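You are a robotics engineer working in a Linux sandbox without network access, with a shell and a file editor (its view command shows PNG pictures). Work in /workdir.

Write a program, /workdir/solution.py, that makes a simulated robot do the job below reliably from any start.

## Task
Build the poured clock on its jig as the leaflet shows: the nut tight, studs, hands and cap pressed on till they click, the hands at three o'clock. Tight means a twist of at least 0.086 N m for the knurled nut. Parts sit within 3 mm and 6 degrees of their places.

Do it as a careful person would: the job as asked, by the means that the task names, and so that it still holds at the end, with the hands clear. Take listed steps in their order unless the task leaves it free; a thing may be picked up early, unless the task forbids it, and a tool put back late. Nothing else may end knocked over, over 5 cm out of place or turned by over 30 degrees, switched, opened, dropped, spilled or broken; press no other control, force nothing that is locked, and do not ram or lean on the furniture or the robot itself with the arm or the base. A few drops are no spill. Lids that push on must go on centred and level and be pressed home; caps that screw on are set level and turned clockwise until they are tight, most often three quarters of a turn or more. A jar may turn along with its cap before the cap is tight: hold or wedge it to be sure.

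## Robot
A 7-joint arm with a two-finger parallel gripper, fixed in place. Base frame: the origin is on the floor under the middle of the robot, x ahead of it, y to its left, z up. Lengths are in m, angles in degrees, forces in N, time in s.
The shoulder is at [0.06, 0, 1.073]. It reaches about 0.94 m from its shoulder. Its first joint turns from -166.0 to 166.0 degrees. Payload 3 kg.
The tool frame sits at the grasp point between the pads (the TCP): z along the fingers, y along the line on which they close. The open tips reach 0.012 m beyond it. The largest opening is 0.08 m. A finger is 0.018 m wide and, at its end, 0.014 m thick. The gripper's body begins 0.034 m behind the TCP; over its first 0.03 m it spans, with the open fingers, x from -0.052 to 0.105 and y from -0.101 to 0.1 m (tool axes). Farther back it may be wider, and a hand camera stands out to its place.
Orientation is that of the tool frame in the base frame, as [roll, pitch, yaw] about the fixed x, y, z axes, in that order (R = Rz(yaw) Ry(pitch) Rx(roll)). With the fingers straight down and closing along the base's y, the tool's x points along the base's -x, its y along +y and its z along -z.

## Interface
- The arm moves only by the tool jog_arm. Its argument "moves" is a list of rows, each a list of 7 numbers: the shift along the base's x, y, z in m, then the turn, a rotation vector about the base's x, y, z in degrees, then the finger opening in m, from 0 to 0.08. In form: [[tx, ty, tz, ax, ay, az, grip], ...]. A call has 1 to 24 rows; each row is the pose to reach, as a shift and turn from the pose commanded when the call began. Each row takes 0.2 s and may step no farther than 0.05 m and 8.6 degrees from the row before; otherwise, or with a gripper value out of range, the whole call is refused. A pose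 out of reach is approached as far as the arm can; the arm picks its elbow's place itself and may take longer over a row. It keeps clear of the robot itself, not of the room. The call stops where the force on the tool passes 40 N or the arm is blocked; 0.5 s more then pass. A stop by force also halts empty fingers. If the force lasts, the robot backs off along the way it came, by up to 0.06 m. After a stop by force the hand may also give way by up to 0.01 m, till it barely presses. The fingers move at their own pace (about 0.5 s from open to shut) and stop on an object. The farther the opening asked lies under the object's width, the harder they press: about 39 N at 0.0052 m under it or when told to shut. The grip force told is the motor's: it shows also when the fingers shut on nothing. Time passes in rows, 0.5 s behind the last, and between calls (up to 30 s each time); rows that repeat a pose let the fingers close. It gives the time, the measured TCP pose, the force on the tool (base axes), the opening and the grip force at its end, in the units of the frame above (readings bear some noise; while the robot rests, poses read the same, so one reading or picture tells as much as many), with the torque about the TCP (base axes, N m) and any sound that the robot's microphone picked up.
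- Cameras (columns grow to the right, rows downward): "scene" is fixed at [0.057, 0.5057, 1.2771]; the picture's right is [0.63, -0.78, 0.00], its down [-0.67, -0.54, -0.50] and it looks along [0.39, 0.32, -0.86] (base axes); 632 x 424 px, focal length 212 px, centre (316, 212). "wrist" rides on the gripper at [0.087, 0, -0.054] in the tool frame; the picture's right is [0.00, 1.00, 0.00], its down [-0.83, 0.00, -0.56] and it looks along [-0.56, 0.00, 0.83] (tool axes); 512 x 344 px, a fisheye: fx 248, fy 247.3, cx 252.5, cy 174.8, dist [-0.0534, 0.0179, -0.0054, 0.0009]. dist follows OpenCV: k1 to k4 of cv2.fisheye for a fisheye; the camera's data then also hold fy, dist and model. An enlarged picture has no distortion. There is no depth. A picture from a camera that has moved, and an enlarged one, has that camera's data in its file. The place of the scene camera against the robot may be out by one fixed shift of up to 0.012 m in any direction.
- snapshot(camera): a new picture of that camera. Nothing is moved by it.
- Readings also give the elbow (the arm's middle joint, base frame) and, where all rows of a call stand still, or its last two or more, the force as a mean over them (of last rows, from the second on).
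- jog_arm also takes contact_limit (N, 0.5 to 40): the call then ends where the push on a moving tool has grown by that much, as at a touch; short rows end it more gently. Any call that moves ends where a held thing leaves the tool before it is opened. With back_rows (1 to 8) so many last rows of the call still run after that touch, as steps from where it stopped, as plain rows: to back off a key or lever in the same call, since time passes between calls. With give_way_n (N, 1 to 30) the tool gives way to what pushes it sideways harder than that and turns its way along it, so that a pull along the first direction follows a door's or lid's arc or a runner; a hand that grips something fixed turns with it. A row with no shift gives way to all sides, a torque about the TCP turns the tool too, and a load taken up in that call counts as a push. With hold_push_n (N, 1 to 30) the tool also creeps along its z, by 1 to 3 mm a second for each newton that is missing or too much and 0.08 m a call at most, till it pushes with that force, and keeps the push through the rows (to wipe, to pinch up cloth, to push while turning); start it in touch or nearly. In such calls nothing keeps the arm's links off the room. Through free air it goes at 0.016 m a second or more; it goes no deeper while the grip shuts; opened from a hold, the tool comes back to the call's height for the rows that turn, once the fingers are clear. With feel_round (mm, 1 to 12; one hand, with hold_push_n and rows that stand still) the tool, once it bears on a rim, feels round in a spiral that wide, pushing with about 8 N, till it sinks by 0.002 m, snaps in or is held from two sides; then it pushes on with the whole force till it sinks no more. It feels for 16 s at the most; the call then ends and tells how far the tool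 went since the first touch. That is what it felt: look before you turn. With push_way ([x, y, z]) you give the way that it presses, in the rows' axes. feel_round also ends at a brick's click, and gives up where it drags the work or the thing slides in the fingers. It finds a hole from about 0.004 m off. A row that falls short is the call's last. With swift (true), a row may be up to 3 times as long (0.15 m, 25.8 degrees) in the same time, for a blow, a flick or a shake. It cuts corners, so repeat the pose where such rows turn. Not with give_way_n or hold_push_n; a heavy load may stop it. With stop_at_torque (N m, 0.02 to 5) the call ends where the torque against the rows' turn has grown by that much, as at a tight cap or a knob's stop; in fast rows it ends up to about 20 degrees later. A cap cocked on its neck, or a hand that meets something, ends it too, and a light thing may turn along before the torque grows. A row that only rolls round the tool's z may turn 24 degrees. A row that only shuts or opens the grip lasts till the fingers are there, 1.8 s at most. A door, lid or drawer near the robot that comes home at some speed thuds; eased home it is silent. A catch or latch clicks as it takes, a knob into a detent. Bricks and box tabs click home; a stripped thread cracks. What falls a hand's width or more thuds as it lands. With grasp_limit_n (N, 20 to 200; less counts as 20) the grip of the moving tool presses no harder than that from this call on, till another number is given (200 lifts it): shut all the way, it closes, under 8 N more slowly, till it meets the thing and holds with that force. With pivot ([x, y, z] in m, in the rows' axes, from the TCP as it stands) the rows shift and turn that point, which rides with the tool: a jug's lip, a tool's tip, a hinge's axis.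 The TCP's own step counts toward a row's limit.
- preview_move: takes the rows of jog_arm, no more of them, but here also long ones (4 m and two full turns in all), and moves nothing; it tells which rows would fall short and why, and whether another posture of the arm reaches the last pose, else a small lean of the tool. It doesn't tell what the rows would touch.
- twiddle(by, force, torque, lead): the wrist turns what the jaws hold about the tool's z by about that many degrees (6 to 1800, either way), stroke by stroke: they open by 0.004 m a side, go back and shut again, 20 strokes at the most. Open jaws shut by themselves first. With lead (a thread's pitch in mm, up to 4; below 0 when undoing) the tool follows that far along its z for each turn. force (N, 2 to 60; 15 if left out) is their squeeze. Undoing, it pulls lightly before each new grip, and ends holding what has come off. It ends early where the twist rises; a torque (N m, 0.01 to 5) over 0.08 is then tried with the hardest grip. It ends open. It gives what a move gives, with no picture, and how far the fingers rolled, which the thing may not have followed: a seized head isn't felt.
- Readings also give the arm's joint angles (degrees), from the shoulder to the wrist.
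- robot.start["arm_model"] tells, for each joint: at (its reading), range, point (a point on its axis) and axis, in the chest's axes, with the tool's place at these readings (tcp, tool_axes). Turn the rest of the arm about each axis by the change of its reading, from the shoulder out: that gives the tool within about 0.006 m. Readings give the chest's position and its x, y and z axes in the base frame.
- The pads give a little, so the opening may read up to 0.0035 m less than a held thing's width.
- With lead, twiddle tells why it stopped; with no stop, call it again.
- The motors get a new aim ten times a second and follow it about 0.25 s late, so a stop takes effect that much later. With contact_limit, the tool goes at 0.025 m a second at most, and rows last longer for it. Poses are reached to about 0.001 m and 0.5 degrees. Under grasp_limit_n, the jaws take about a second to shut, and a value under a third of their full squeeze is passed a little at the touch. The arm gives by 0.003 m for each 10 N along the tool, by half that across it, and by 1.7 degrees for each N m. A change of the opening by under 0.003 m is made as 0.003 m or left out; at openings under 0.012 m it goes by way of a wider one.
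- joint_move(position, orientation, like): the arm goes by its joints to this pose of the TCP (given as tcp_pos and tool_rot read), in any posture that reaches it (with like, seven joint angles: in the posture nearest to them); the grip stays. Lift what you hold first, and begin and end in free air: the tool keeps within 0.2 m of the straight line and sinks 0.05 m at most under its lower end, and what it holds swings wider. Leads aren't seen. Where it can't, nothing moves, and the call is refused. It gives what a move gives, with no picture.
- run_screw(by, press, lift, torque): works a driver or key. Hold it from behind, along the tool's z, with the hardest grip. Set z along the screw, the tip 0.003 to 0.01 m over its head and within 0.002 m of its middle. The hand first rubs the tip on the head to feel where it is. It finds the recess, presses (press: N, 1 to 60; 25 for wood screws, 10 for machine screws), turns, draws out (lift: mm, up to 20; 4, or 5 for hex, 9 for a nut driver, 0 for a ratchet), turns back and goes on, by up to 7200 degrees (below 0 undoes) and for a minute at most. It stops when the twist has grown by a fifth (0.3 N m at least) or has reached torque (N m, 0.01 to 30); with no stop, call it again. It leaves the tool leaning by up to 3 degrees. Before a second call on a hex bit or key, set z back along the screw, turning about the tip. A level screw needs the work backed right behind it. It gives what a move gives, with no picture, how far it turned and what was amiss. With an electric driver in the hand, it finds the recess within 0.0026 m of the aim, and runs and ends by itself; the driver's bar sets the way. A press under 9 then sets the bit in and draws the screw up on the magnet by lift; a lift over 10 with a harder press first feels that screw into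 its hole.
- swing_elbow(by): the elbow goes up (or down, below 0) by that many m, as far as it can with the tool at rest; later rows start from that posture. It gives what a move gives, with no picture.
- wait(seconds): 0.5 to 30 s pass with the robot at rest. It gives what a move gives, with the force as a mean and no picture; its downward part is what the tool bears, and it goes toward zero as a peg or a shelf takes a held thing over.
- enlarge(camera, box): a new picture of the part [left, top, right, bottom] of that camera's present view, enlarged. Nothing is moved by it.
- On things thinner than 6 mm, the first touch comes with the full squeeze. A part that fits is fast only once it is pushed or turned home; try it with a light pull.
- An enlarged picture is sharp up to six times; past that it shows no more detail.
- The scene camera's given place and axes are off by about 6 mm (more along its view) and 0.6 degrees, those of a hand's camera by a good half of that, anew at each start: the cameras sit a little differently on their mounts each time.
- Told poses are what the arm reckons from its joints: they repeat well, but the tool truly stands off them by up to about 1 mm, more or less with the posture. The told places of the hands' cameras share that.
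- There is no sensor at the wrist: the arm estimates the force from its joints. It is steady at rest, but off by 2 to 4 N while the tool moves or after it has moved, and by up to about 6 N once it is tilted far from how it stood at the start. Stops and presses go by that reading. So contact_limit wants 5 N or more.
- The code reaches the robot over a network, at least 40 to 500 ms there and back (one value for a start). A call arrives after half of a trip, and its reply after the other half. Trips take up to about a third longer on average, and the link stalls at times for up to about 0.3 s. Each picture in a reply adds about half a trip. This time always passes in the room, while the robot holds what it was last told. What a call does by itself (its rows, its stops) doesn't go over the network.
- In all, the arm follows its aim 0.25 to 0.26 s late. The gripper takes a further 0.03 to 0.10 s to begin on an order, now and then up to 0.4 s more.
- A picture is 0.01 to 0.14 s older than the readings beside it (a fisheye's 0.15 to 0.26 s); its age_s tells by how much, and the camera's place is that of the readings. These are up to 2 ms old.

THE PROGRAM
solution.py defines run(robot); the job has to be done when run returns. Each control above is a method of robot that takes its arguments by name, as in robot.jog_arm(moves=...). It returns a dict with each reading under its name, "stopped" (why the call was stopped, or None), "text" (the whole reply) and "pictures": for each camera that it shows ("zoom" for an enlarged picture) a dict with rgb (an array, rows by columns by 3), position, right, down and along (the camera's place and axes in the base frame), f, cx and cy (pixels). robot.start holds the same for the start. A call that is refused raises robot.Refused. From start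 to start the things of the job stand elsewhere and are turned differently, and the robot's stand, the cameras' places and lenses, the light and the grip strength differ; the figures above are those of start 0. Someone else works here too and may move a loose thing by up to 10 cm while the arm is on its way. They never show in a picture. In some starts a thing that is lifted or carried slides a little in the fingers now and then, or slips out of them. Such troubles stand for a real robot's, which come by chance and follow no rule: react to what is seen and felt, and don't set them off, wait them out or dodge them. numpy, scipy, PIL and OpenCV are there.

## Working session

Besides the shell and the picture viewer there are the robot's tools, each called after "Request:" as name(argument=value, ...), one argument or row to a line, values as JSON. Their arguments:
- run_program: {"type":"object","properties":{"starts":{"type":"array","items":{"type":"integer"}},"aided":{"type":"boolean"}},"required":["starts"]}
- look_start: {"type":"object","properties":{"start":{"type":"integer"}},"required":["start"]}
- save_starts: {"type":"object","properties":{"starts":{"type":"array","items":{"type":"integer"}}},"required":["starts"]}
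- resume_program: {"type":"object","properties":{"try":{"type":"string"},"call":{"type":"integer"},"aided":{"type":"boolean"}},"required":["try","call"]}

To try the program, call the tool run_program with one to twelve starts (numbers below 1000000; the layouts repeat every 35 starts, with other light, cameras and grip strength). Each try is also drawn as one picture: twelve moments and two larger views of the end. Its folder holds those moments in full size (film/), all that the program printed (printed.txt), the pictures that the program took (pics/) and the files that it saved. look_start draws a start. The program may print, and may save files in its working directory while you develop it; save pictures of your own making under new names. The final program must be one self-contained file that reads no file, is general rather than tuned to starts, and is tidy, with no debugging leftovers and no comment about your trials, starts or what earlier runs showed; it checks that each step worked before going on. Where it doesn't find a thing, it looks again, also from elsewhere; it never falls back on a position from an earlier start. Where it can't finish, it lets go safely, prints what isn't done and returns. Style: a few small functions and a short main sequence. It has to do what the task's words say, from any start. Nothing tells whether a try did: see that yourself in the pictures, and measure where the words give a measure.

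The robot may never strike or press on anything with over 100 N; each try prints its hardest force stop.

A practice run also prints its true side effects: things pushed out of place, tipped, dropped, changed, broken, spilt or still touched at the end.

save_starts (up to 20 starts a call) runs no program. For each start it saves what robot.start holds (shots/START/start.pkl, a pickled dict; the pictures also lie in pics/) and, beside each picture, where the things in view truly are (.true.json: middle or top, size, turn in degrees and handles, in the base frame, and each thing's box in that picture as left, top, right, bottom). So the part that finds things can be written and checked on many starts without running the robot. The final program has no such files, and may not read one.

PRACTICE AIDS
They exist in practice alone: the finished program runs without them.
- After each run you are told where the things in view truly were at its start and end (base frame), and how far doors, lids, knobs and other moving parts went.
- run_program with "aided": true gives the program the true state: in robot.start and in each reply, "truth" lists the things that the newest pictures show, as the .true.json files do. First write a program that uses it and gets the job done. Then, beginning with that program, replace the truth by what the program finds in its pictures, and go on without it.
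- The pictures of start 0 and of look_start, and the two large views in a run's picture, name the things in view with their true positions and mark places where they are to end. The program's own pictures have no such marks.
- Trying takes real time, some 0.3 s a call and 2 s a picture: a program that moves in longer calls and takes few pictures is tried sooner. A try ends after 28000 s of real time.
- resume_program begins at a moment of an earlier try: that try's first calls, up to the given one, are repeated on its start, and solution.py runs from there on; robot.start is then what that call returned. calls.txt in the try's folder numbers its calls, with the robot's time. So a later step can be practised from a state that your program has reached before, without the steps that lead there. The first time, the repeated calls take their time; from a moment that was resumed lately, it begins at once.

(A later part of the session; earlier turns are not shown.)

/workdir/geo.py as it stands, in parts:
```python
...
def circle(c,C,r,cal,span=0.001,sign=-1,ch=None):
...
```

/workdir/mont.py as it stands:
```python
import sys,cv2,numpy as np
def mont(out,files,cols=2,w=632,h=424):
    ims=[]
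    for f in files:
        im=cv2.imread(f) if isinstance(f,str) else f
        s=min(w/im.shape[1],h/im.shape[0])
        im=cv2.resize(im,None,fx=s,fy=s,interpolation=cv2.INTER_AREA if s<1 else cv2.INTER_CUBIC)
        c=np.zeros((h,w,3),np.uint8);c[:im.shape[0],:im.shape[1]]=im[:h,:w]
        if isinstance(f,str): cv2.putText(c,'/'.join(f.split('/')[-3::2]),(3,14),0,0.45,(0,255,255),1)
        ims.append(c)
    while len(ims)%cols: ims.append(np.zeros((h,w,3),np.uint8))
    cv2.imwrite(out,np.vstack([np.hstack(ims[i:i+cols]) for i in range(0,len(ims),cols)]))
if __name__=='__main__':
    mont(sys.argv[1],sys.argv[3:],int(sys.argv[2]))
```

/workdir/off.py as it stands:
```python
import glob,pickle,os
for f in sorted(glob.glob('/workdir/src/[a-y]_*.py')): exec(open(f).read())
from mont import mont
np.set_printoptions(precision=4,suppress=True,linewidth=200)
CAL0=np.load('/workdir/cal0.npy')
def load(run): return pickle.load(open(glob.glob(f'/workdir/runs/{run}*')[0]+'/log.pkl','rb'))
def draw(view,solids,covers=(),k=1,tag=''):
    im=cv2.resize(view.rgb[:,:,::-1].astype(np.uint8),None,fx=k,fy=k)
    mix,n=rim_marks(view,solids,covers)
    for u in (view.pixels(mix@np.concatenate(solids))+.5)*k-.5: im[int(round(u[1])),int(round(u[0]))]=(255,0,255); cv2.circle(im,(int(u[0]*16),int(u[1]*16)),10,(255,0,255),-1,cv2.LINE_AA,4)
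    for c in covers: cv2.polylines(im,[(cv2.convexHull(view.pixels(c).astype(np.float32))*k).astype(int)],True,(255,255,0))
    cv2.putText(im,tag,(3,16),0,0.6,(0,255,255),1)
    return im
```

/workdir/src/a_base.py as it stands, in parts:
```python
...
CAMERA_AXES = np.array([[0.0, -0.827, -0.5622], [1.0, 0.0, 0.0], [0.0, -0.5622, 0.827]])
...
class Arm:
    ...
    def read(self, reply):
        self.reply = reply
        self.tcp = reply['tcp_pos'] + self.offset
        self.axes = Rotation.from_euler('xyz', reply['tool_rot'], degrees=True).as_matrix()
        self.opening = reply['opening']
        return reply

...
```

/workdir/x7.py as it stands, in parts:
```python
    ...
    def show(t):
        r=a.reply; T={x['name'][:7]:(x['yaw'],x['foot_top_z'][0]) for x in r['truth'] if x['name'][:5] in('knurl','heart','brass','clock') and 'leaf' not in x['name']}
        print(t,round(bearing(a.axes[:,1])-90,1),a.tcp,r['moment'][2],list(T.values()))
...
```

```bash
cd /workdir; for r in 012 013 020 021; do echo == $r; cut -c1-400 runs/${r}_start0/printed.txt | grep -v '^      ' | grep -v 'stud \[' | tail -22; done
```

```text
== 012
== 013
at 8.1 [0.2034 0.3657 0.7713] F [-0.82, 0.45, 0.0] M [-0.01, -0.06, -0.15] w 0.0296 0.0 [40, 20, 20, 153, -39, 11, 77] None {}
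shut 10.0 [0.2036 0.3657 0.7713] F [-0.8, 0.36, 0.14] M [-0.02, -0.05, -0.18] w 0.007 38.7 [40, 20, 20, 153, -39, 11, 77] None {}
lift 11.8 [0.2031 0.3658 0.8399] F [-0.6, -0.5, -1.0] M [0.03, 0.11, -0.26] w 0.007 38.8 [23, 5, 43, 157, -10, 19, 56] None {}
over 20.9 [0.3067 0.5191 0.7996] F [-1.4, 0.4, 0.0] M [-0.2, -0.25, -0.16] w 0.007 39.2 [15, 46, 50, 117, -54, 43, -116] None {}
near 22.3 [0.3068 0.5189 0.7952] F [-1.0, 0.3, -0.6] M [0.0, 0.01, -0.09] w 0.007 39.1 [15, 46, 49, 117, -54, 43, -116] None {}
  # 12 jog_arm 35.0 [0.3083, 0.5187, 0.7894] w 0.007 stopped in row 3: it sank and bears again, or is held from two sides; the commanded pose is now the measured o {'the tool went since the first touch': [0.0006, 0.0, -0.0044]}
felt 35.0 [0.3076 0.5191 0.7894] F [-1.37, -1.17, 7.02] M [-0.11, -0.25, -0.21] w 0.007 39.4 [15, 47, 48, 117, -54, 41, -116] stopped in row 3: it sank and bears again, or is held from two sides; the commanded pose is now the measured one {'the tool went since the first touch': [0.0006, 0.0, -0.0044], 'stopped in row 3': 'it sank and bears again, or is held from two sides; the commanded pose is no
open 37.1 [0.3078 0.5188 0.7894] F [-2.26, 0.2, 0.11] M [-0.11, -0.26, -0.2] w 0.03 0.0 [15, 47, 48, 117, -54, 41, -116] None {}
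up 38.3 [0.3079 0.5185 0.8492] F [-0.2, -0.7, -0.8] M [0.11, -0.18, -0.33] w 0.03 0.0 [10, 40, 55, 119, -48, 45, -119] None {}
rub 49.9 [0.4211 0.1795 0.767 ] F [0.13, -0.54, 0.11] M [0.04, 0.06, 0.01] w 0.0359 0.1 [6, 21, 14, 151, -33, 10, 10] None {}
shut 52.8 [0.4211 0.1794 0.7671] F [0.07, -0.48, 0.08] M [0.05, 0.07, 0.01] w 0.0273 14.2 [6, 21, 14, 151, -33, 10, 10] None {}
lift 55.1 [0.421  0.1787 0.7997] F [-0.1, -0.4, -0.7] M [-0.06, 0.0, -0.08] w 0.0273 14.2 [-1, 14, 22, 154, -24, 14, 3] None {}
over 61.2 [0.3067 0.5196 0.8297] F [-0.2, -0.2, -0.5] M [-0.1, 0.1, -0.15] w 0.0273 14.4 [23, 35, 41, 120, -38, 38, -45] None {}
down 65.5 [0.3067 0.5196 0.7876] F [0.3, -0.2, 0.6] M [-0.05, 0.09, 0.04] w 0.0273 14.1 [26, 40, 37, 118, -43, 35, -42] None {}
up 69.2 [0.3074 0.5189 0.8596] F [-0.4, -0.2, -0.9] M [0.05, -0.02, -0.08] w 0.0452 0.1 [20, 32, 45, 121, -35, 41, -47] None {}
end 74.5 [0.3445 0.556  0.8762] F [-0.4, -0.34, -0.34] M [0.03, 0.19, -0.22] w 0.0452 0.0 [37, 31, 27, 110, -21, 45, 31] None {}
== 020
{'name': 'gold hour stud', 'centre': [0.381, 0.284, 0.755], 'size': [0.015, 0.015, 0.016], 'yaw': 138.0, 'tilt': 0, 'foot_top_z': [0.747, 0.763]}
stud 353.2 [0.3797 0.2847 0.767 ] F [-0.77, 0.31, 0.82] M [-0.22, 0.08, 0.1] w 0.0246 0.1 [49, 21, -5, 148, 12, 11, 33] None {}
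shut 355.7 [0.3797 0.2847 0.767 ] F [-0.8, 0.3, 0.92] M [-0.2, 0.09, 0.08] w 0.0137 39.4 [49, 21, -5, 148, 12, 11, 33] None {}
over 365.4 [0.3499 0.5612 0.8115] F [-0.7, 0.7, 0.1] M [-0.13, 0.08, -0.11] w 0.0137 39.4 [53, 36, 10, 108, -11, 36, -66] None {}
  # 23 jog_arm 368.1 [0.3511, 0.5611, 0.8033] w 0.0137 stopped in row 7: the force on the tool changed by as much as was asked; the commanded pose now lies on the ro {}
down 368.1 [0.3504 0.5615 0.8033] F [-0.2, 0.0, 1.1] M [0.0, -0.04, -0.04] w 0.0137 39.6 [53, 37, 10, 108, -11, 36, -65] stopped in row 7: the force on the tool changed by as much as was asked; the commanded pose now lies on the row's line, as far along as the tool got {'stopped in row 7': "the force on the tool changed by as much as was asked; the commanded pose now lies on the row's line, as far
  # 25 jog_arm 370.0 [0.351, 0.5609, 0.7966] w 0.0137  {'heard': 'snap'}
time_s: 370.0
tcp_pos: [0.351, 0.5609, 0.7966]
tool_rot: [179.9, -0.3, -44.8]
force: [0.2, -3.8, 8.0]
mean force: [-0.88, -3.6, 9.05]
moment: [-0.05, 0.22, 0.0]
opening: 0.0137
grip_force: 39.0
joint angles: [53.0, 38.2, 9.9, 107.5, -11.0, 35.4, -65.4]
elbow: [0.205, 0.2159, 1.271]
joints allow a turn about the tool's z of: [220.0, -170.0]
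chest position: [-0.0001, -0.0001, 1.0731]
chest axes: [[1.0, 0.0, 0.0001], [0.0, 1.0, 0.0002], [-0.0001, -0.0002, 1.0]]
heard: snap
push 370.0 [0.3503 0.5612 0.7966] F [-0.88, -3.6, 9.05] M [-0.05, 0.22, 0.0] w 0.0137 39.0 [53, 38, 10, 108, -11, 35, -65] None {'heard': 'snap'}
== 021
hour 354.1 [0.4926 0.2478 0.7687] F [0.1, 0.17, 1.05] M [-0.1, -0.14, -0.13] w 0.0257 0.1 [49, 28, -16, 134, 24, 20, 61] None {}
shut 356.5 [0.4926 0.2478 0.7689] F [0.1, 0.21, 1.48] M [-0.1, -0.16, -0.14] w 0.0129 39.0 [49, 28, -16, 135, 24, 20, 61] None {}
over 363.7 [0.307  0.5194 0.8345] F [-0.4, 0.3, 0.0] M [-0.06, 0.05, -0.09] w 0.0129 38.9 [78, 26, -14, 122, 12, 33, 102] None {}
  # 20 jog_arm 368.1 [0.3077, 0.5198, 0.8094] w 0.0129 stopped in row 15: the force on the tool changed by as much as was asked; the commanded pose now lies on the r {}
down 368.1 [0.307  0.5202 0.8094] F [-0.9, -0.1, 1.0] M [-0.22, -0.07, -0.19] w 0.0129 38.8 [78, 30, -12, 121, 13, 30, 101] stopped in row 15: the force on the tool changed by as much as was asked; the commanded pose now lies on the row's line, as far along as the tool got {'stopped in row 15': "the force on the tool changed by as much as was asked; the commanded pose now lies on the row's line, a
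  # 22 jog_arm 370.1 [0.3076, 0.5197, 0.8081] w 0.0129  {'heard': 'snap'}
push 370.1 [0.3069 0.5201 0.8081] F [-4.06, -4.15, 15.23] M [-0.38, 0.02, -0.09] w 0.0129 39.2 [77, 30, -12, 121, 13, 30, 101] None {'heard': 'snap'}
min 381.2 [0.5583 0.2108 0.7603] F [-0.75, -1.3, -0.17] M [0.17, -0.12, 0.05] w 0.0257 0.1 [31, 33, -7, 126, 10, 22, -25] None {}
shut 383.7 [0.5583 0.2109 0.7604] F [-1.04, -1.38, -0.13] M [0.14, -0.12, 0.06] w 0.0129 39.1 [31, 33, -7, 126, 10, 22, -25] None {}
over 392.5 [0.3075 0.5193 0.8273] F [-1.1, -0.4, -0.1] M [0.05, 0.0, -0.01] w 0.0129 38.3 [64, 27, 1, 122, 0, 32, 20] None {}
  # 38 jog_arm 395.6 [0.3078, 0.5189, 0.8146] w 0.0129 stopped in row 9: the force on the tool changed by as much as was asked; the commanded pose now lies on the ro {}
down 395.6 [0.3071 0.5192 0.8146] F [0.5, -0.5, 1.2] M [0.0, -0.03, -0.06] w 0.0129 38.3 [64, 28, 1, 121, 0, 31, 20] stopped in row 9: the force on the tool changed by as much as was asked; the commanded pose now lies on the row's line, as far along as the tool got {'stopped in row 9': "the force on the tool changed by as much as was asked; the commanded pose now lies on the row's line, as far alo
push 397.5 [0.3074 0.5197 0.8143] F [-1.6, -4.05, 15.64] M [-0.14, 0.07, 0.08] w 0.0129 39.1 [64, 28, 1, 121, 0, 30, 20] None {}
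cap 407.7 [0.4975 0.1651 0.7624] F [-0.61, -0.1, 0.7] M [0.05, -0.06, -0.03] w 0.0257 0.0 [30, 26, -7, 141, 11, 14, -29] None {}
shut 410.2 [0.4977 0.1651 0.7628] F [-0.3, -0.56, 1.48] M [-0.1, -0.11, 0.04] w 0.0113 39.0 [30, 26, -7, 141, 11, 14, -29] None {}
  # 50 jog_arm 411.8 [0.4982, 0.1652, 0.7913] w 0.0 stopped in row 4: the held thing left the tool; the commanded pose is now the measured one {}
over 417.5 [0.3069 0.5197 0.8351] F [-0.1, -0.7, -0.5] M [0.02, 0.01, 0.0] w 0.0 29.7 [62, 26, 2, 122, -2, 33, 21] None {}
```

```bash
cd /workdir; mkdir -p old; cp -r src old/src1; cp devlib.py off.py old/; cat > v2.py <<'E'
exec(open('off.py').read())
for s in (1,8,11,13,17):
    L=pickle.load(open(f'runs/023_start{s}/log.pkl','rb'))
    A=[];B=[];R=[]
    for c in L:
        cam=np.array([c['right'],c['down'],c['along']]).T; T=cam@CAMERA_AXES.T
        A.append(np.hstack([T,np.eye(3)])); B.append(np.array(c['position'])-c['tp']); R.append(Rotation.from_matrix(c['tR'].T@T).as_rotvec(degrees=True))
    x=np.linalg.lstsq(np.vstack(A),np.hstack(B),rcond=None)[0]; res=(np.vstack(A)@x-np.hstack(B)).reshape(-1,3)
    print(s,x*1e3,res.std(0)*1e3,np.mean(R,0),np.std(R,0),L[0]['f'],L[0]['cx'],L[0]['cy'],L[0]['rgb'].shape, L[0]['position'])
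d=pickle.load(open('shots/3/start.pkl','rb')); print({k:v for k,v in d.items() if k not in('pictures','text')})
for s in range(20):
    d=pickle.load(open(f'shots/{s}/start.pkl','rb')); print(d['chest position'],d['tcp_pos'],d['tool_rot'],d['pictures']['scene']['position'],round(d['pictures']['scene']['f']))
E
python3 v2.py
```

```text
1 [ 86.6593   0.2225 -53.4096  -0.1385   1.2213   0.1656] [0.1399 0.1743 0.2098] [-0.025   0.0594 -0.0534] [0.0461 0.0432 0.0378] 248.0 252.5 174.8 (344, 512, 3) [0.2388 0.653  1.0772]
8 [ 86.6223   0.0367 -53.5983  -0.9682  -0.6659   0.0641] [0.1252 0.1426 0.1533] [ 0.0384 -0.014   0.0081] [0.0362 0.0229 0.0282] 248.0 252.5 174.8 (344, 512, 3) [ 0.5732 -0.2143  1.078 ]
11 [ 86.6381   0.0187 -53.3058  -0.8961   0.8183   0.3724] [0.16   0.1574 0.1435] [ 0.0153 -0.014  -0.0363] [0.0328 0.0375 0.0296] 248.0 252.5 174.8 (344, 512, 3) [0.2409 0.5277 1.0776]
13 [ 86.4866  -0.0767 -53.3175   0.0068  -0.921    0.3505] [0.1817 0.1132 0.1215] [-0.0117 -0.0226  0.0408] [0.0375 0.025  0.0346] 248.0 252.5 174.8 (344, 512, 3) [0.2221 0.5852 1.078 ]
17 [ 86.5699  -0.0031 -53.5654   0.5049   0.7349   0.1117] [0.1625 0.1541 0.1605] [-0.0209  0.0101 -0.0513] [0.0195 0.0273 0.0356] 248.0 252.5 174.8 (344, 512, 3) [0.2547 0.647  1.0846]
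{'stopped': None, 'time_s': 0.0, 'tcp_pos': [0.3794, -0.3025, 1.0504], 'tool_rot': [180.0, 0.0, -179.9], 'force': [0.0, 0.0, 0.0], 'moment': [0.0, 0.0, 0.0], 'opening': 0.08, 'grip_force': 0.1, 'joint angles': [6.4, -25.4, -47.0, 139.7, -21.2, 60.0, -26.8], 'elbow': [-0.017, -0.0689, 1.3831], 'chest position': [-0.0002, -0.0001, 1.073], 'chest axes': [[1.0, 0.0, 0.0], [0.0, 1.0, 0.0], [0.0, 0.0, 1.0]], 'arm_model': {'at': [6.36, -25.38, -46.99, 139.68, -21.19, 59.98, -26.83], 'range': [[-164.0, 164.0], [-99.0, 99.0], [-164.0, 164.0], [6.0, 174.0], [-164.0, 164.0], [-33.0, 179.0], [-209.0, 119.0]], 'point': [[0.06, 0.0, 0.0], [0.06, 0.0, 0.0], [-0.0746, -0.015, 0.2855], [-0.0174, -0.0693, 0.3096], [0.3005, -0.263, 0.1844], [0.3005, -0.263, 0.1844], [0.3792, -0.3026, 0.0775]], 'axis': [[0.0, 0.0, 1.0], [-0.1108, 0.9938, 0.0], [-0.4261, -0.0475, 0.9035], [0.581, 0.7511, 0.3135], [0.7736, -0.3899, -0.4996], [0.4503, 0.8929, 0.0003], [0.0009, -0.0001, -1.0]], 'slides': [False, False, False, False, False, False, False], 'tcp': [0.3793, -0.3026, -0.0225], 'tool_axes': [[-1.0, -0.0012, -0.0009], [-0.0012, 1.0, -0.0001], [0.0009, -0.0001, -1.0]]}}
[0.0, 0.0001, 1.0731] [0.4748, 0.0109, 1.0915] [-180.0, -0.1, -180.0] [0.057  0.5057 1.2771] 212
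[0.0, -0.0001, 1.073] [0.0906, 0.4213, 1.0098] [180.0, 0.0, 180.0] [0.3961 0.5008 1.4351] 278
[0.0001, -0.0, 1.0729] [0.5319, 0.0386, 1.103] [179.9, 0.0, -180.0] [0.0638 0.646  1.4399] 314
[-0.0002, -0.0001, 1.073] [0.3794, -0.3025, 1.0504] [180.0, 0.0, -179.9] [0.4087 0.6386 1.2799] 291
[-0.0001, 0.0001, 1.0729] [0.3475, 0.3382, 1.0567] [180.0, -0.1, -180.0] [ 0.3927 -0.6397  1.4378] 257
[-0.0001, -0.0001, 1.0731] [0.4322, 0.2563, 1.0495] [-180.0, 0.0, -180.0] [0.0596 0.4975 1.2756] 212
[0.0, 0.0, 1.0729] [0.3658, 0.4238, 1.08] [180.0, 0.0, 180.0] [ 0.0597 -0.6384  1.4409] 321
[0.0001, 0.0, 1.073] [0.4561, -0.0362, 1.0857] [179.9, 0.0, -180.0] [0.4082 0.4932 1.2762] 212
[0.0001, 0.0, 1.073] [0.4715, -0.1501, 1.0011] [-180.0, 0.0, 180.0] [0.0574 0.4845 1.2856] 269
[-0.0001, -0.0001, 1.0729] [0.4899, 0.2375, 0.9992] [180.0, 0.0, 180.0] [0.0531 0.4996 1.4329] 212
[-0.0, -0.0001, 1.0731] [0.3996, 0.2307, 1.0207] [-180.0, -0.1, -179.9] [ 0.0525 -0.6375  1.4381] 321
[-0.0001, 0.0, 1.073] [0.2274, 0.4405, 0.9954] [-180.0, 0.0, 180.0] [0.3936 0.6447 1.2747] 315
[0.0001, 0.0, 1.0733] [0.2061, 0.402, 0.9988] [-180.0, 0.1, -179.9] [0.3954 0.4947 1.2741] 231
[-0.0002, -0.0002, 1.0729] [0.3883, 0.1326, 1.0902] [180.0, 0.0, 180.0] [0.0564 0.4936 1.4351] 212
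[-0.0, -0.0001, 1.073] [0.3584, 0.4298, 1.0659] [-179.9, 0.0, 180.0] [0.0553 0.6454 1.2741] 212
[-0.0001, 0.0001, 1.0729] [0.3561, 0.4135, 1.0912] [-180.0, 0.0, -180.0] [0.0559 0.5018 1.4337] 261
[-0.0001, 0.0001, 1.0728] [0.4945, -0.0448, 1.04] [-180.0, 0.0, -180.0] [ 0.0613 -0.49    1.2809] 292
[-0.0001, -0.0001, 1.073] [0.3452, 0.3407, 1.085] [-180.0, 0.0, -180.0] [0.0577 0.6425 1.2762] 212
[0.0, 0.0001, 1.073] [0.1771, -0.4431, 1.0065] [179.9, 0.0, -179.9] [0.404  0.4867 1.4392] 269
[0.0001, 0.0, 1.0729] [0.1717, 0.3955, 1.0556] [180.0, 0.0, -180.0] [0.2197 0.4979 1.4328] 264
```

```bash
cd /workdir; rm src/*; cat > src/a_base.py <<'E'
"""Builds the poured clock on its jig, step by step as the leaflet shows.

Lengths are in m, angles in degrees and forces in N. The jig's frame has its origin under the
middle of the nest, x toward three o'clock and y toward twelve.
"""
from itertools import product
from types import SimpleNamespace as Record

import cv2
import numpy as np
from scipy import ndimage
from scipy.optimize import least_squares
from scipy.spatial.transform import Rotation

UP = np.array([0.0, 0.0, 1.0])
SHOULDER = np.array([0.06, 0.0, 1.073])
REACH = 0.705
TIPS = 0.012
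TABLE = 0.740
TRAVEL = 0.850


class Trouble(Exception):
    """A step that did not work out."""


# ---------------------------------------------------------------- geometry

def unit(degrees):
    a = np.radians(degrees)
    return np.stack([np.cos(a), np.sin(a), 0 * a], -1)


def bearing(v):
    return np.degrees(np.arctan2(v[1], v[0]))


def wrap(degrees, period=360):
    return (degrees + period / 2) % period - period / 2


def flat(v):
    return np.linalg.norm(np.asarray(v)[..., :2], axis=-1)


def at_height(point, z):
    return np.array([point[0], point[1], z])


def turned(*rotvec):
    return cv2.Rodrigues(np.radians(rotvec))[0]


def grid(xs, ys, z, step):
    """Points all over a level rectangle, as rows and columns."""
    x, y = np.meshgrid(*[np.linspace(a, b, round((b - a) / step) + 1) for a, b in (xs, ys)])
    return np.stack([x, y, np.full_like(x, z)], -1)


class Pose:
    """A place and three axes; pose @ x takes points or poses out of its frame, pose + v shifts it."""

    def __init__(self, pos=(0, 0, 0), axes=np.eye(3)):
        self.pos, self.axes = np.array(pos, float), axes
        self.yaw = bearing(axes[:, 0])

    def __matmul__(self, other):
        if isinstance(other, Pose):
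            return Pose(self @ other.pos, self.axes @ other.axes)
        return self.pos + np.asarray(other) @ self.axes.T

    def __add__(self, shift):
        return Pose(self.pos + shift, self.axes)

    def inverse(self):
        return Pose(-self.pos @ self.axes, self.axes.T)

    def nudged(self, change):
        """Shifted along and turned about its own axes."""
        return self @ Pose(change[:3], turned(*change[3:]))

    def apart(self, other):
        """The distance and the angle to another pose."""
        return np.linalg.norm(self.pos - other.pos), np.degrees(Rotation.from_matrix(self.axes.T @ other.axes).magnitude())

    def tilt(self):
        return np.degrees(np.arccos(min(self.axes[2, 2], 1)))


def level(pos, yaw=0.0):
    return Pose(pos, turned(0, 0, yaw))


def tool_axes(yaw, pitch=0.0, roll=0.0):
    """Fingers down with the camera looking along yaw; pitch raises the camera's side."""
    return turned(0, 0, yaw) @ turned(0, 180 + pitch, 0) @ turned(roll, 0, 0)


# ---------------------------------------------------------------- the arm

def attitude(tool):
    """The tool's lean about x and y, and its yaw."""
    axis = np.cross(tool.axes[:, 2], UP)
    lean = axis / (flat(axis) + 1e-12) * np.degrees(np.arctan2(flat(axis), -tool.axes[2, 2]))
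    return np.array([lean[0], lean[1], bearing(turned(*-lean) @ tool.axes[:, 1]) - 90])


def wrist_turn(tool):
    """How far the last joint stands from the middle of its range."""
    return wrap(attitude(tool)[2] - bearing(tool.pos - SHOULDER) - 45)


def overreach(tool):
    flange = tool @ [0, 0, -0.207] - SHOULDER
    outward = flange - tool.axes[:, 2] * (flange @ tool.axes[:, 2])
    return np.linalg.norm(flange - 0.088 * outward / np.linalg.norm(outward)) - REACH


def within_reach(tool, point):
    """The pose, leant toward the shoulder about a point as far as the arm's length calls for."""
    turn = turned(*2 * unit(bearing(point - SHOULDER) - 90))
    for _ in range(20):
        if overreach(tool) > 0:
            tool = Pose(point + turn @ (tool.pos - point), turn @ tool.axes)
    return tool


def clearances(tool, opening, points):
    """How far the points stay from the fingers, their roots, the body, the camera and the wrist."""
    half = opening / 2
    lows = np.array([[-0.009], [-0.012], [-0.024], [-0.054], [-0.06]])
    highs = np.array([[0.009, half + 0.014, TIPS], [0.012, half + 0.028, -0.008], [0.024, 0.102, -0.035],
                      [0.112, 0.025, -0.042], [0.06, 0.09, -0.1]])
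    x, y, z = (tool.inverse() @ points).T
    gaps = [lows - x, x - highs[:, :1], np.abs(y) - highs[:, 1:2], z - highs[:, 2:]]
    return np.max(gaps, axis=0).min(axis=1, initial=1.0)


class Arm:
    """Moves the tool; aim is the commanded pose, pose the measured one."""

    def __init__(self, robot):
        self.robot, self.heard = robot, ''
        self.read(robot.start)
        self.aim, self.grip = self.pose, min(self.opening, 0.08)

    def read(self, reply):
        self.reply, self.opening = reply, reply['opening']
        self.pose = Pose(reply['tcp_pos'], Rotation.from_euler('xyz', reply['tool_rot'], degrees=True).as_matrix())
        self.heard += str(reply.get('heard', ''))

    def follow(self, steps, **options):
        """Runs through (pose, opening) steps; tells whether the last one was reached."""
        for first in range(0, len(steps), 24):
            some = steps[first:first + 24]
            rows = [[*(pose.pos - self.aim.pos), *Rotation.from_matrix(pose.axes @ self.aim.axes.T).as_rotvec(degrees=True), grip]
                    for pose, grip in some]
            self.read(self.robot.jog_arm(moves=np.array(rows).tolist(), **options))
            self.aim, self.grip = some[-1]
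            if self.reply['stopped'] or self.aim.apart(self.pose)[0] > 0.02:
                self.aim = self.pose
                if 'left the tool' in str(self.reply['stopped']):
                    raise Trouble('it slipped out of the fingers')
                return False
        return True

    def move(self, goal=None, grip=None, step=0.045, rest=0, unwind=False, **options):
        """Goes straight to a pose; with unwind it turns the way that the last joint has room for."""
        goal, grip = goal or self.aim, self.grip if grip is None else grip
        first, way = attitude(self.aim), goal.pos - self.aim.pos
        turn = wrap(attitude(goal) - first)
        if unwind:
            swing = wrist_turn(goal) - wrist_turn(self.aim)
            turn[2] = swing + wrap(turn[2] - swing)
        count = int(max(np.linalg.norm(way) / step, np.linalg.norm(turn) / 7.5)) + 1
        steps = []
        for share in [*np.arange(1, count + 1) / count] + [1] * rest:
            x, y, yaw = first + turn * share
            steps.append((Pose(self.aim.pos + way * share, turned(x, y, 0) @ tool_axes(yaw)), grip))
        return self.follow(steps, **options)

    def rise(self, z=TRAVEL):
        """Goes straight up, and there learns how far presses have left the aim off the tool."""
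        if self.pose.pos[2] < z - 0.005:
            self.move(self.aim + (z - self.aim.pos[2]) * UP, step=0.02, rest=1)
            gap, angle = self.aim.apart(self.pose)
            if gap > 0.0015 or angle > 1:
                self.aim = self.pose

    def travel(self, goal, grip=None):
        """Goes to a pose by way of a height that clears the work."""
        self.rise()
        over = goal + max(TRAVEL - goal.pos[2], 0) * UP
        if not (self.move(over, grip, unwind=True) and self.move(goal, step=0.02, rest=1)):
            raise Trouble('the arm did not get where it was sent')

    def press(self, force, **options):
        """Pushes straight down with this force."""
        self.follow([(self.aim, self.grip)] * 3, hold_push_n=force, push_way=[0, 0, -1], **options)
E
cat > src/b_see.py <<'E'


# ---------------------------------------------------------------- pictures

def lens(picture, v):
    """Pixels of points that are given in the camera's axes."""
    if picture.get('model') == 'fisheye':
        side = flat(v) + 1e-12
        angle = np.minimum(np.arctan2(side, v[..., 2]), 1.5)
        scale = angle * np.polyval([*picture['dist'][::-1], 1], angle ** 2) / side
    else:
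        scale = 1 / np.maximum(v[..., 2], 1e-4)
    focal, middle = [picture['f'], picture.get('fy', picture['f'])], np.array([picture['cx'], picture['cy']])
    return v[..., :2] * scale[..., None] * focal + middle - 0.5


def camera_pose(picture):
    axes = np.array([picture['right'], picture['down'], picture['along']]).T
    return Pose(picture['position'], Rotation.from_matrix(axes).as_matrix())


class View:
    """A picture as tones: redness and blueness against the table's colour, and brightness."""

    def __init__(self, picture, camera, table=None):
        self.picture, self.camera = picture, camera
        red, green, blue = np.log(cv2.GaussianBlur(picture['rgb'].astype(np.float32), (0, 0), 0.6) + 8).transpose(2, 0, 1)
        self.image = np.dstack([red - green, blue - green, green])
        greenish = (red - green < -0.1) & (green > 4)
        self.table = np.median(self.image[greenish], axis=0) * [1, 1, 0] if table is None else table
        self.image -= self.table

    def pixels(self, points):
        return lens(self.picture, self.camera.inverse() @ points)

    def sample(self, uv):
        return cv2.remap(self.image, uv.astype(np.float32), None, cv2.INTER_LINEAR, borderValue=(0, 0, 4.8)).transpose(2, 0, 1)

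    def tones(self, points):
        return self.sample(self.pixels(points))


def ramp(value, zero, one):
    return np.clip((value - zero) / (one - zero), 0, 1)


# For each colour: how well tones suit it, and a measure that drops across a thing's outline.
GOLD = Record(share=lambda r, b, y: ramp(b, -0.3, -0.5) * ramp(r, 0.1, 0.2) * ramp(y, 3.6, 3.9),
              shade=lambda r, b, y: 0.5 * r - np.maximum(b, -0.6))
WHITE = Record(share=lambda r, b, y: ramp(b, -0.03, 0.04) * ramp(r, 0.06, 0.13) * ramp(y, 4.3, 4.6),
               shade=lambda r, b, y: 2 * b + 0.5 * y + np.minimum(r, 0.2))
BLACK = Record(share=lambda r, b, y: ramp(y, 4.6, 4.3) * ramp(r, 0.03, 0.1),
               shade=lambda r, b, y: -y)
WOOD = Record(share=lambda r, b, y: ramp(r, 0.2, 0.28) * ramp(b, 0.0, -0.06) * ramp(y, 4.2, 4.5))


class Eye:
    """The camera on the hand."""

    def __init__(self, arm):
        self.arm, self.table = arm, None
        self.optics = arm.robot.start['pictures']['wrist']
        self.told = self.mount = arm.pose.inverse() @ camera_pose(self.optics)

    def enlarge(self, box):
        picture = self.arm.robot.enlarge(camera='wrist', box=[int(b) for b in box])['pictures']['zoom']
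        tool = Pose(self.arm.pose.pos, camera_pose(picture).axes @ self.told.axes.T)
        view = View(picture, tool @ self.mount, self.table)
        self.table, view.tool = view.table, tool
        return view

    def zoom(self, point, radius):
        """An enlarged picture of the surroundings of a point."""
        ring = point + radius * unit(np.arange(0, 360, 30.0))
        uv = lens(self.optics, (self.arm.pose @ self.mount).inverse() @ ring)
        size = np.array(self.optics['rgb'].shape[1::-1])
        middle, half = np.clip((uv.min(0) + uv.max(0)) / 2, 20, size - 20), max(np.ptp(uv, axis=0).max() / 2, 20)
        return self.enlarge(np.clip([middle - half, middle + half], 0, size).ravel())


# ---------------------------------------------------------------- finding shapes

def around(point, radius, step):
    return point + grid((-radius, radius), (-radius, radius), 0, step)


def footprint(kind, axes, step):
    """A kernel that gives 1 where the kind's colour fills its outline from above, and not the margin."""
    margin = round(kind.margin / step)
    half = int(np.linalg.norm(np.concatenate(kind.solids), axis=1).max() / step) + margin + 2
    inside = np.zeros((2 * half + 1, 2 * half + 1), np.uint8)
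    for value, solids in ((1, kind.solids), (0, kind.holes)):
        for solid in solids:
            corners = ((solid @ axes.T)[:, :2] / step + half) * 16
            cv2.fillConvexPoly(inside, cv2.convexHull(corners.astype(np.int32)), value, shift=4)
    rim = cv2.dilate(inside, cv2.getStructuringElement(cv2.MORPH_ELLIPSE, (2 * margin + 1,) * 2)) - inside
    return (inside / inside.sum() - rim / rim.sum()).astype(np.float32)


def matches(views, kind, point, radius, step, postures, heights=(0,)):
    """(score, pose) of the places round a point that look like the kind, best first."""
    kernels = [footprint(kind, axes, step) for axes in postures]
    planes = [around(point + z * UP, radius + len(kernels[0]) // 2 * step, step) for z in heights]
    seen = [np.mean([kind.colour.share(*view.tones(plane)) for view in views], axis=0) for plane in planes]
    scores = np.array([[cv2.filter2D(share, -1, kernel) for kernel in kernels] for share in seen])
    best = scores.max(axis=(0, 1)) * (np.abs(planes[0] - point)[..., :2].max(-1) <= radius)
    peaks = (best == ndimage.maximum_filter(best, len(kernels[0]) // 3)) & (best > 0.25)
    found = []
    for row, column in zip(*np.nonzero(peaks)):
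        height, posture = divmod(scores[..., row, column].argmax(), len(postures))
        found.append((best[row, column], Pose(planes[height][row, column], postures[posture])))
    return sorted(found, key=lambda match: -match[0])


def outline(view, solids):
    """Marks along the solids' joint outline in a picture: their weights on all corners, and their normals."""
    pixels = [view.pixels(solid).astype(np.float32) for solid in solids]
    hulls = [cv2.convexHull(uv, returnPoints=False)[:, 0] for uv in pixels]
    firsts = np.cumsum([0] + [len(solid) for solid in solids])
    size = np.array(view.image.shape[1::-1])
    weights, normals = [], []
    for k, (corners, a) in enumerate(zip(pixels, hulls)):
        b = np.roll(a, -1)
        sides = corners[b] - corners[a]
        ends = np.cumsum(flat(sides))
        spots = np.linspace(0, ends[-1], int(np.clip(ends[-1] / 4, 24, 300)), endpoint=False)
        side = np.searchsorted(ends, spots, side='right')
        share = 1 - (ends[side] - spots) / flat(sides)[side]
        uv = corners[a[side]] + share[:, None] * sides[side]
        free = np.all((uv > 3) & (uv < size - 4), axis=1)
        for other in set(range(len(solids))) - {k}:
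            hull = pixels[other][hulls[other]]
            free &= [cv2.pointPolygonTest(hull, (x, y), True) < -2 for x, y in uv.tolist()]
        mix = np.zeros((len(spots), firsts[-1]))
        mix[np.arange(len(spots)), firsts[k] + a[side]] = 1 - share
        mix[np.arange(len(spots)), firsts[k] + b[side]] = share
        weights.append(mix[free])
        normals.append((sides[side] / flat(sides)[side, None] @ [[0, -1], [1, 0]])[free])
    return np.concatenate(weights), np.concatenate(normals)


def trace(view, kind, pose, reach):
    """The edges that a picture shows within reach of the outline of a kind in this pose."""
    mix, normals = outline(view, [pose @ solid for solid in kind.solids])
    if not len(mix):
        return None
    marks = mix @ np.concatenate(kind.solids)
    scale = (view.camera.inverse() @ pose @ marks)[:, 2] / view.picture['f']
    across = np.linspace(-1, 1, 41)
    steps = across * np.maximum(reach / scale, 3)[:, None]
    uv = view.pixels(pose @ marks)
    lines = uv[:, None] + steps[..., None] * normals[:, None]
    strips = [view.sample(lines + shift * normals[:, None, ::-1] * [1, -1]) for shift in (-1.5, 0, 1.5)]
    drop = -ndimage.gaussian_filter1d(kind.colour.shade(*np.mean(strips, axis=0)), 1.5, axis=1, order=1) * (1 - across ** 2 / 2)
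    near = np.abs(np.arange(41) - drop.argmax(1)[:, None]) < 5
    peak = np.maximum(drop - drop.max(1, keepdims=True) / 2, 0) * near + 1e-12
    found = uv + normals * ((peak * steps).sum(1) / peak.sum(1))[:, None]
    return Record(view=view, marks=marks, found=found, pull=normals * scale[:, None], contrast=ramp((drop * near).sum(1), 0, 0.15))


def fit(views, kind, guess, spread, reaches=(0.003, 0.001, 0.0006)):
    """The pose whose outline suits the pictures, and the share of that outline which they show.

    spread tells how far the pose may stray from the guess along and about its own axes."""
    def gaps(trial):
        pose = guess.nudged(trial * spread)
        return np.concatenate([((t.view.pixels(pose @ t.marks) - t.found) * t.pull).sum(1) for t in traces])

    values = np.zeros(6)
    for reach in reaches:
        traces = list(filter(None, [trace(view, kind, guess.nudged(values * spread), reach) for view in views]))
        if not traces:
            return guess, 0.0
        contrast, gap, change = np.concatenate([t.contrast for t in traces]), gaps(values), np.zeros(6)
        slopes = np.array([(gaps(values + d) - gap) * 100 for d in np.eye(6) / 100]).T
        for leeway in reach * np.array([1, 0.5, 0.3, 0.2, 0.15, 0.15]):
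            trust = (contrast / (1 + ((gap + slopes @ change) / leeway) ** 2) ** 2)[:, None] * slopes / 0.0005 ** 2
            change = -np.linalg.solve(trust.T @ slopes + np.eye(6), trust.T @ gap + values)
        values = values + change
    return guess.nudged(values * spread), np.mean(contrast * (np.abs(gaps(values)) < 0.0003))
E
cat > src/c_kit.py <<'E'


# ---------------------------------------------------------------- the kit

def disc(radius, *heights, at=(0.0, 0.0)):
    """Corners of a disc, or with two heights of a cylinder."""
    return np.concatenate([radius * unit(np.arange(0, 360, 10.0)) + [*at, z] for z in heights])


def block(xs, ys, zs):
    return np.array(list(product(xs, ys, zs)))


def all_round(step):
    return [turned(0, 0, yaw) for yaw in range(0, 360, step)]


def kind(name, colour, solids, holes=(), margin=0.003, postures=(np.eye(3),), **traits):
    """A kind of thing, made of convex solids. The origin of a part is the middle of where it is gripped.

    width: of that place; tips: the fingertips' height there; grip: the opening asked to hold it;
    seat: its origin's height when fitted; turns: the yaws that it may be gripped with."""
    traits = {'tips': -0.0015, 'grip': 0.0, 'turns': range(0, 360, 15), **traits}
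    return Record(name=name, colour=colour, solids=solids, holes=holes, margin=margin, postures=postures, **traits)


def ring(name, colour, width, thickness, **traits):
    return kind(name, colour, [disc(width / 2, -thickness / 2, thickness / 2)], [disc(0.0042, 0)], width=width, **traits)


def stud(name, colour, width):
    head = np.concatenate([disc(width / 2, -0.0045, 0.0037), disc(width / 2 - 0.0008, 0.0045)])
    peg = np.concatenate([disc(0.0025, -0.0045, -0.0097), disc(0.0015, -0.0115)])
    return kind(name, colour, [head, peg], width=width, seat=0.7895)


def hand(name, length, bore, seat):
    blade = np.concatenate([block([x], (-y, y), (-0.001, 0.001)) for x, y in ((0.006, 0.003), (0.72 * length, 0.0045), (length, 0.0004))])
    return kind(name, WHITE, [disc(0.007, -0.003, 0.003), blade], [disc(bore / 2, 0)], postures=all_round(6),
                width=0.014, seat=seat, turns=(0, 180))


def hour_mark(hour):
    return 0.06 * unit(90 - 30 * hour)


POSTS = [(0.006, 0.014, side * x, y) for side in (-1, 1) for x, y in ((0.031, 0.067), (0.071, 0.019), (0.047, -0.047))]
POSTS += [(0.006, 0.014, 0, -0.081), (0.004, 0.026, -0.0285, -0.081), (0.004, 0.026, 0.0285, -0.081)]
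WALLS = [((-0.034, 0.034), (-0.034, -0.0286)), ((-0.034, -0.0286), (-0.034, 0.034)), ((0.0286, 0.034), (-0.034, 0.034)),
         ((-0.034, -0.0095), (0.0286, 0.034)), ((0.0095, 0.034), (0.0286, 0.034))]
NEST = kind('jig', BLACK, [block(xs, ys, (-0.005, 0)) for xs, ys in WALLS] + [disc(r, -0.005, z, at=(x, y)) for r, z, x, y in POSTS],
            margin=0.006, postures=all_round(3), seat=0.763)
PLATE = kind('jig', WOOD, [block((-0.085, 0.085), (-0.095, 0.095), [0])], margin=0.03, postures=all_round(15)[:12])
RACK_HOLE = kind('free hole in the rack', BLACK, [disc(0.0032, 0)], margin=0.006, seat=0.754)

LOBES = [disc(0.0625, -0.008, 0, at=(x, 0.0292)) for x in (-0.0442, 0.0442)]
FACE_TIP = block([0], [-0.1034], (-0.008, 0))
FACE = kind('face', BLACK, [np.concatenate([lobe, FACE_TIP]) for lobe in LOBES], margin=0.02, postures=all_round(5), seat=0.785)
RINGS = kind('face', WHITE, [disc(0.0046, 0) + hour_mark(hour) for hour in range(12)],
             [disc(0.0027, 0) + hour_mark(hour) for hour in range(12)])
FACE_REST = 0.780

MOVEMENT = kind('movement', BLACK, [block((-0.0277, 0.0277), (-0.0277, 0.0277), (-0.016, -0.0005))], margin=0.006,
                postures=all_round(6)[:15], width=0.008, tips=0.003, seat=0.774)
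RUBBER = ring('rubber washer', BLACK, 0.028, 0.003, tips=-0.003, grip=0.0255, seat=0.7755)
BRASS = ring('brass washer', GOLD, 0.020, 0.0016, tips=-0.0023, grip=0.017, seat=0.7858)
NUT = ring('nut', GOLD, 0.0218, 0.008, tips=-0.003, seat=0.7903)
GOLD_STUD = stud('gold stud', GOLD, 0.015)
WHITE_STUD = stud('white stud', WHITE, 0.012)
HOUR_HAND = hand('hour hand', 0.040, 0.0055, 0.7992)
MINUTE_HAND = hand('minute hand', 0.054, 0.0034, 0.8065)
CAP = kind('cap', GOLD, [np.concatenate([disc(0.006, -0.0045, 0.0045), disc(0.002, 0.0063)])], width=0.012, tips=-0.002, seat=0.8145)
E
cat > off.py <<'E'
import glob,pickle,os,time
for f in sorted(glob.glob('/workdir/src/[a-y]_*.py')): exec(compile(open(f).read(),f,'exec'))
from mont import mont
np.set_printoptions(precision=4,suppress=True,linewidth=200)
def rundir(run): return sorted(glob.glob(f'/workdir/runs/{run}*'))[0]
def load(run): return pickle.load(open(rundir(run)+'/log.pkl','rb'))
MOUNT0=Pose([0.0866,0,-0.0536],Rotation.from_matrix(np.array([[0.0, -0.827, -0.5622], [1.0, 0.0, 0.0], [0.0, -0.5622, 0.827]])).as_matrix())
def oldview(c,mount=MOUNT0,table=None):
    tool=camera_pose(c)@MOUNT0.inverse(); v=View(c,tool@mount,table); v.tool=tool; return v
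def draw(view,kind=None,pose=None,k=1,tag=''):
    im=cv2.resize(view.picture['rgb'][:,:,::-1].astype(np.uint8),None,fx=k,fy=k)
    if kind and pose:
        S=[pose@s for s in kind.solids]; mix,n=outline(view,S)
        for u in (view.pixels(mix@np.concatenate(S))+.5)*k-.5: cv2.circle(im,(int(u[0]*16),int(u[1]*16)),14,(255,0,255),-1,cv2.LINE_AA,4)
    cv2.putText(im,tag,(3,20),0,0.7,(0,255,255),2)
    return im
def classes(view):
    t=view.image.transpose(2,0,1)
    im=GOLD.share(*t)[...,None]*[0,220,255]+WHITE.share(*t)[...,None]*[255,255,255]+BLACK.share(*t)[...,None]*[255,60,0]+WOOD.share(*t)[...,None]*[0,0,140]
    return np.clip(im,0,255).astype(np.uint8)
E
cat > v3.py <<'E'
exec(open('off.py').read())
ims=[]
for s in (1,8,11,13,17):
    L=load(f'023_start{s}'); tb=oldview(L[1]).table; print(tb)
    for i in (1,3,12,13):
        v=oldview(L[i],table=tb); ims+=[draw(v,tag=str(s)),classes(v)]
mont('pics/m.png',ims,8,250,250)
E
python3 v3.py
```

```text
[-0.1853 -0.1951  0.    ]
[-0.155  -0.2137  0.    ]
[-0.2575 -0.149   0.    ]
[-0.1738 -0.2015  0.    ]
[-0.2004 -0.2005  0.    ]
```

View /workdir/pics/m.png

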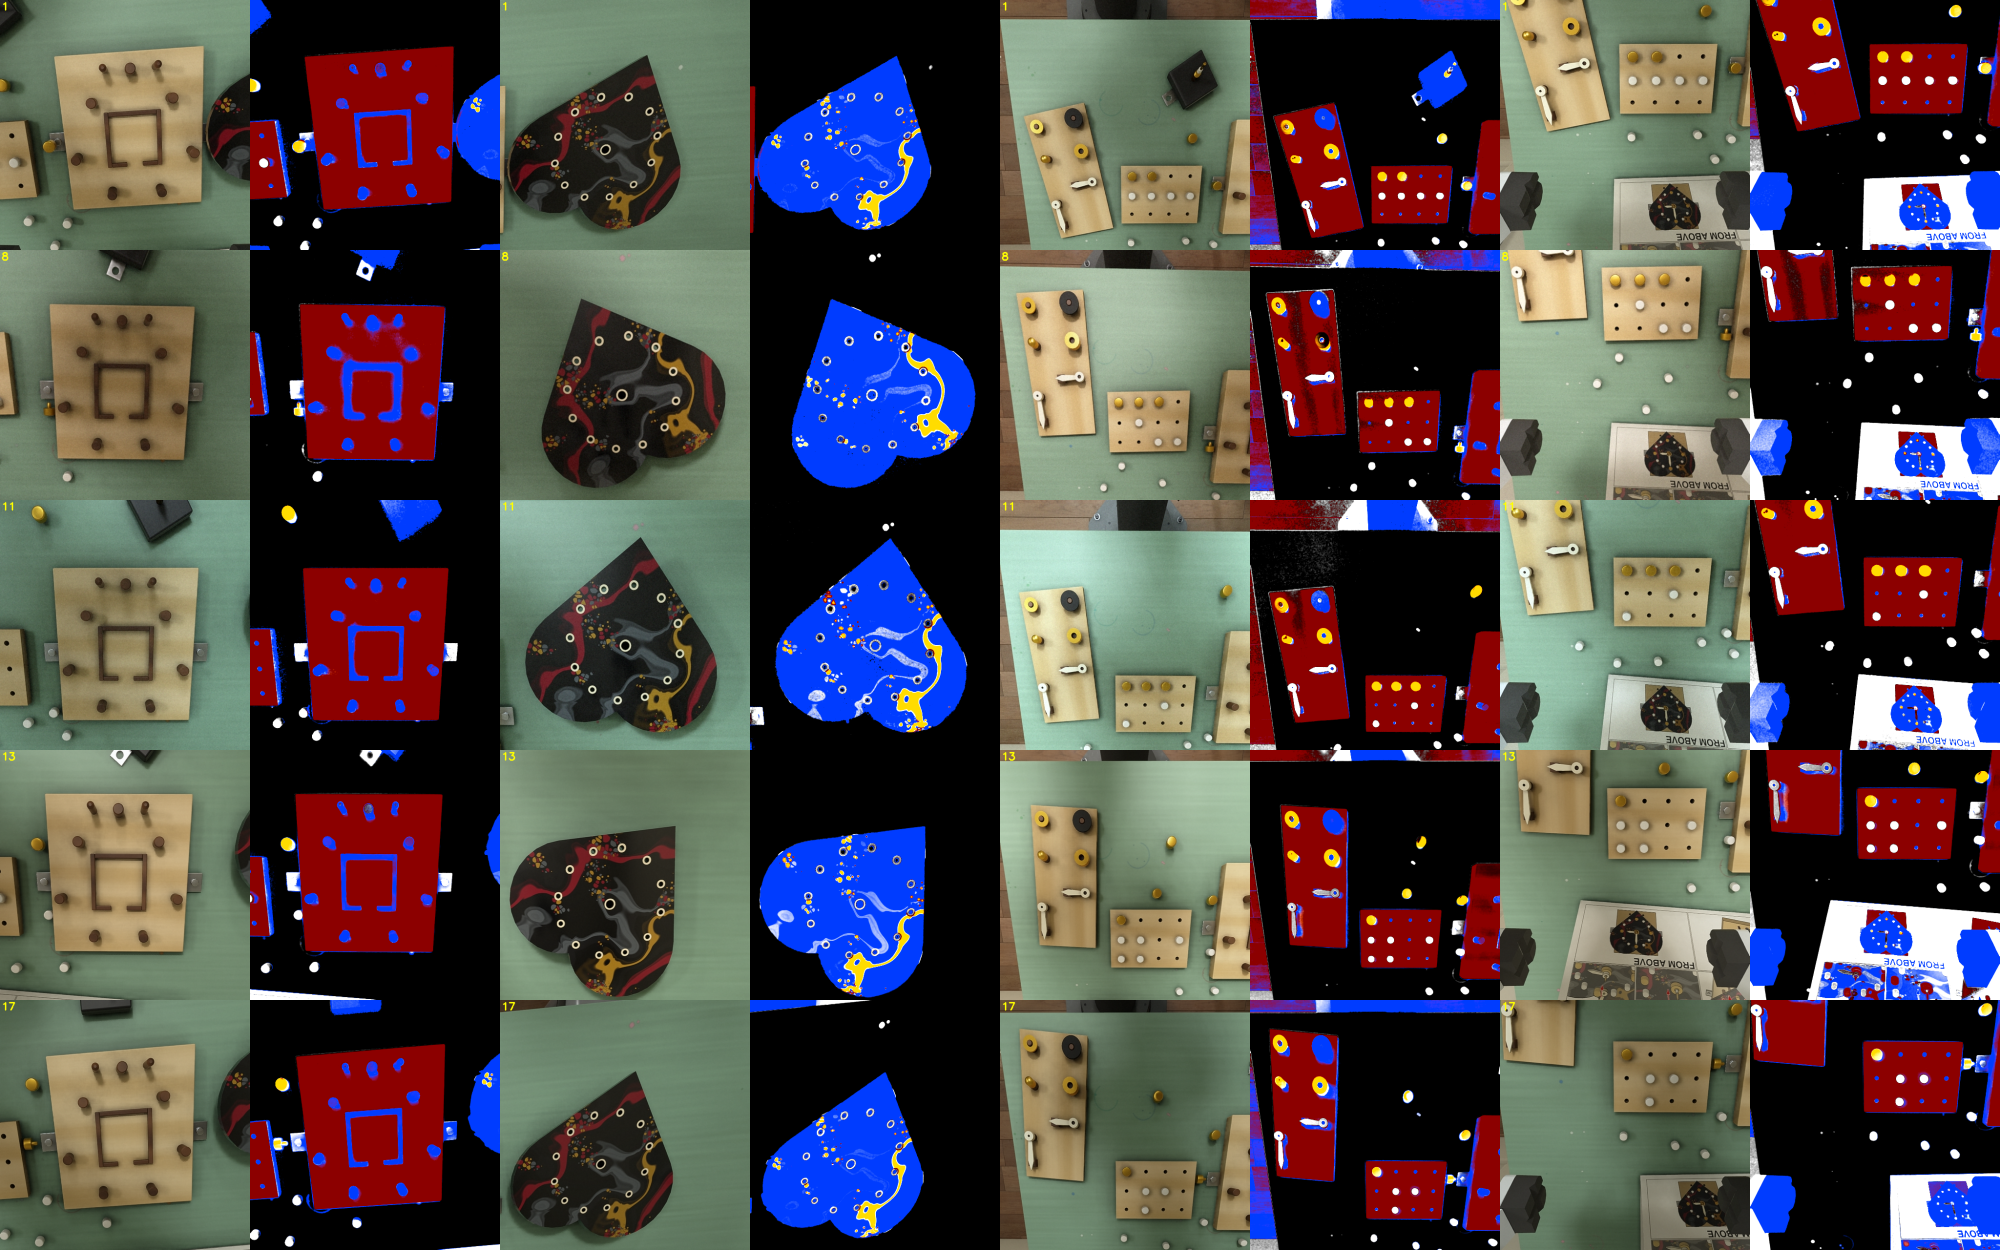

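```bash
cd /workdir; cat > v4.py <<'E'
exec(open('off.py').read())
np.set_printoptions(precision=2)
for s in (1,5,8,11,13,17):
    try: L=load(f'023_start{s}')
    except Exception as e: continue
    tb=oldview(L[1]).table
    for i in (12,13):
        v=oldview(L[i],table=tb); t=v.image.transpose(2,0,1)
        wood=cv2.morphologyEx(((t[0]>0.15)&(t[2]>4.4)&(t[1]<-0.02)).astype(np.uint8),cv2.MORPH_CLOSE,np.ones((25,25),np.uint8)); wood=cv2.erode(wood,np.ones((5,5),np.uint8))>0
        P=v.image[wood]; P=P[P[:,2]>4.5]
        h,e=np.histogram(P[:,1],np.arange(-0.4,0.25,0.03))
        print(s,i,' '.join(f'{x:4d}' for x in np.minimum(h,9999)),np.median(P,0),np.median(P[P[:,1]>-0.02],0))
print('    ',' '.join(f'{x*100:4.0f}' for x in e[:-1]))
E
python3 v4.py
```

```text
1 12   66   54   90  264  491 1869 3912 9631 9999 9999 9999 4505 1538 1162  771  952  878  102    0    0    0 [ 0.33 -0.12  5.04] [0.2  0.05 5.19]
1 13   58   49   98  280  994 2987 4603 9999 9999 9999 9999  442  315  402  298  851 1469  187    0    0    0 [ 0.33 -0.14  5.12] [0.2  0.08 5.41]
8 12  111  144  165  301 1205 2954 3443 4364 9232 9999 9999 9999 5349  818  358  283  325  890  519    5    0 [ 0.32 -0.1   5.13] [0.24 0.06 5.24]
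8 13   40   42   89  279  693 1806 2845 4007 7085 9999 9999 9507 4519  334  277  233  382  555 1282   45    0 [ 0.31 -0.1   5.22] [0.2  0.12 5.43]
11 12   74   71   97  271  507 1998 5200 9937 9999 9999 9999 9999 6492 1617  754  488  335  390   74    0    0 [ 0.34 -0.11  5.15] [0.37 0.   5.  ]
11 13   72   63  127  587 1165 3108 6889 9999 9999 9999 7317 2098  378  347  532  881  602  628    1    0    0 [ 0.33 -0.15  5.17] [0.23 0.07 5.44]
13 12   45  151  254  464 1121 4331 7280 9999 9999 9955 7960 7563 1640  689  938  266  365   94    0    0    0 [ 0.34 -0.15  5.01] [0.23 0.02 5.28]
13 13   11  116  231  632 1904 6152 9409 9999 9999 4945 2069 1693  630 1096 1847  691  558  152    0    0    0 [ 0.33 -0.16  4.98] [0.22 0.03 5.24]
17 12   33   35   35  540 2161 3356 7132 9999 9999 9999 5630  311  275  547 2236  849  289   10    5    0    0 [ 0.34 -0.15  4.95] [0.2  0.03 5.02]
17 13   15   47   17  874 2715 3061 7591 9935 9999 8199  955  183  348  472  525 1204  440    0    0    0    0 [ 0.35 -0.16  4.85] [0.22 0.07 5.08]
      -40  -37  -34  -31  -28  -25  -22  -19  -16  -13  -10   -7   -4   -1    2    5    8   11   14   17   20
```

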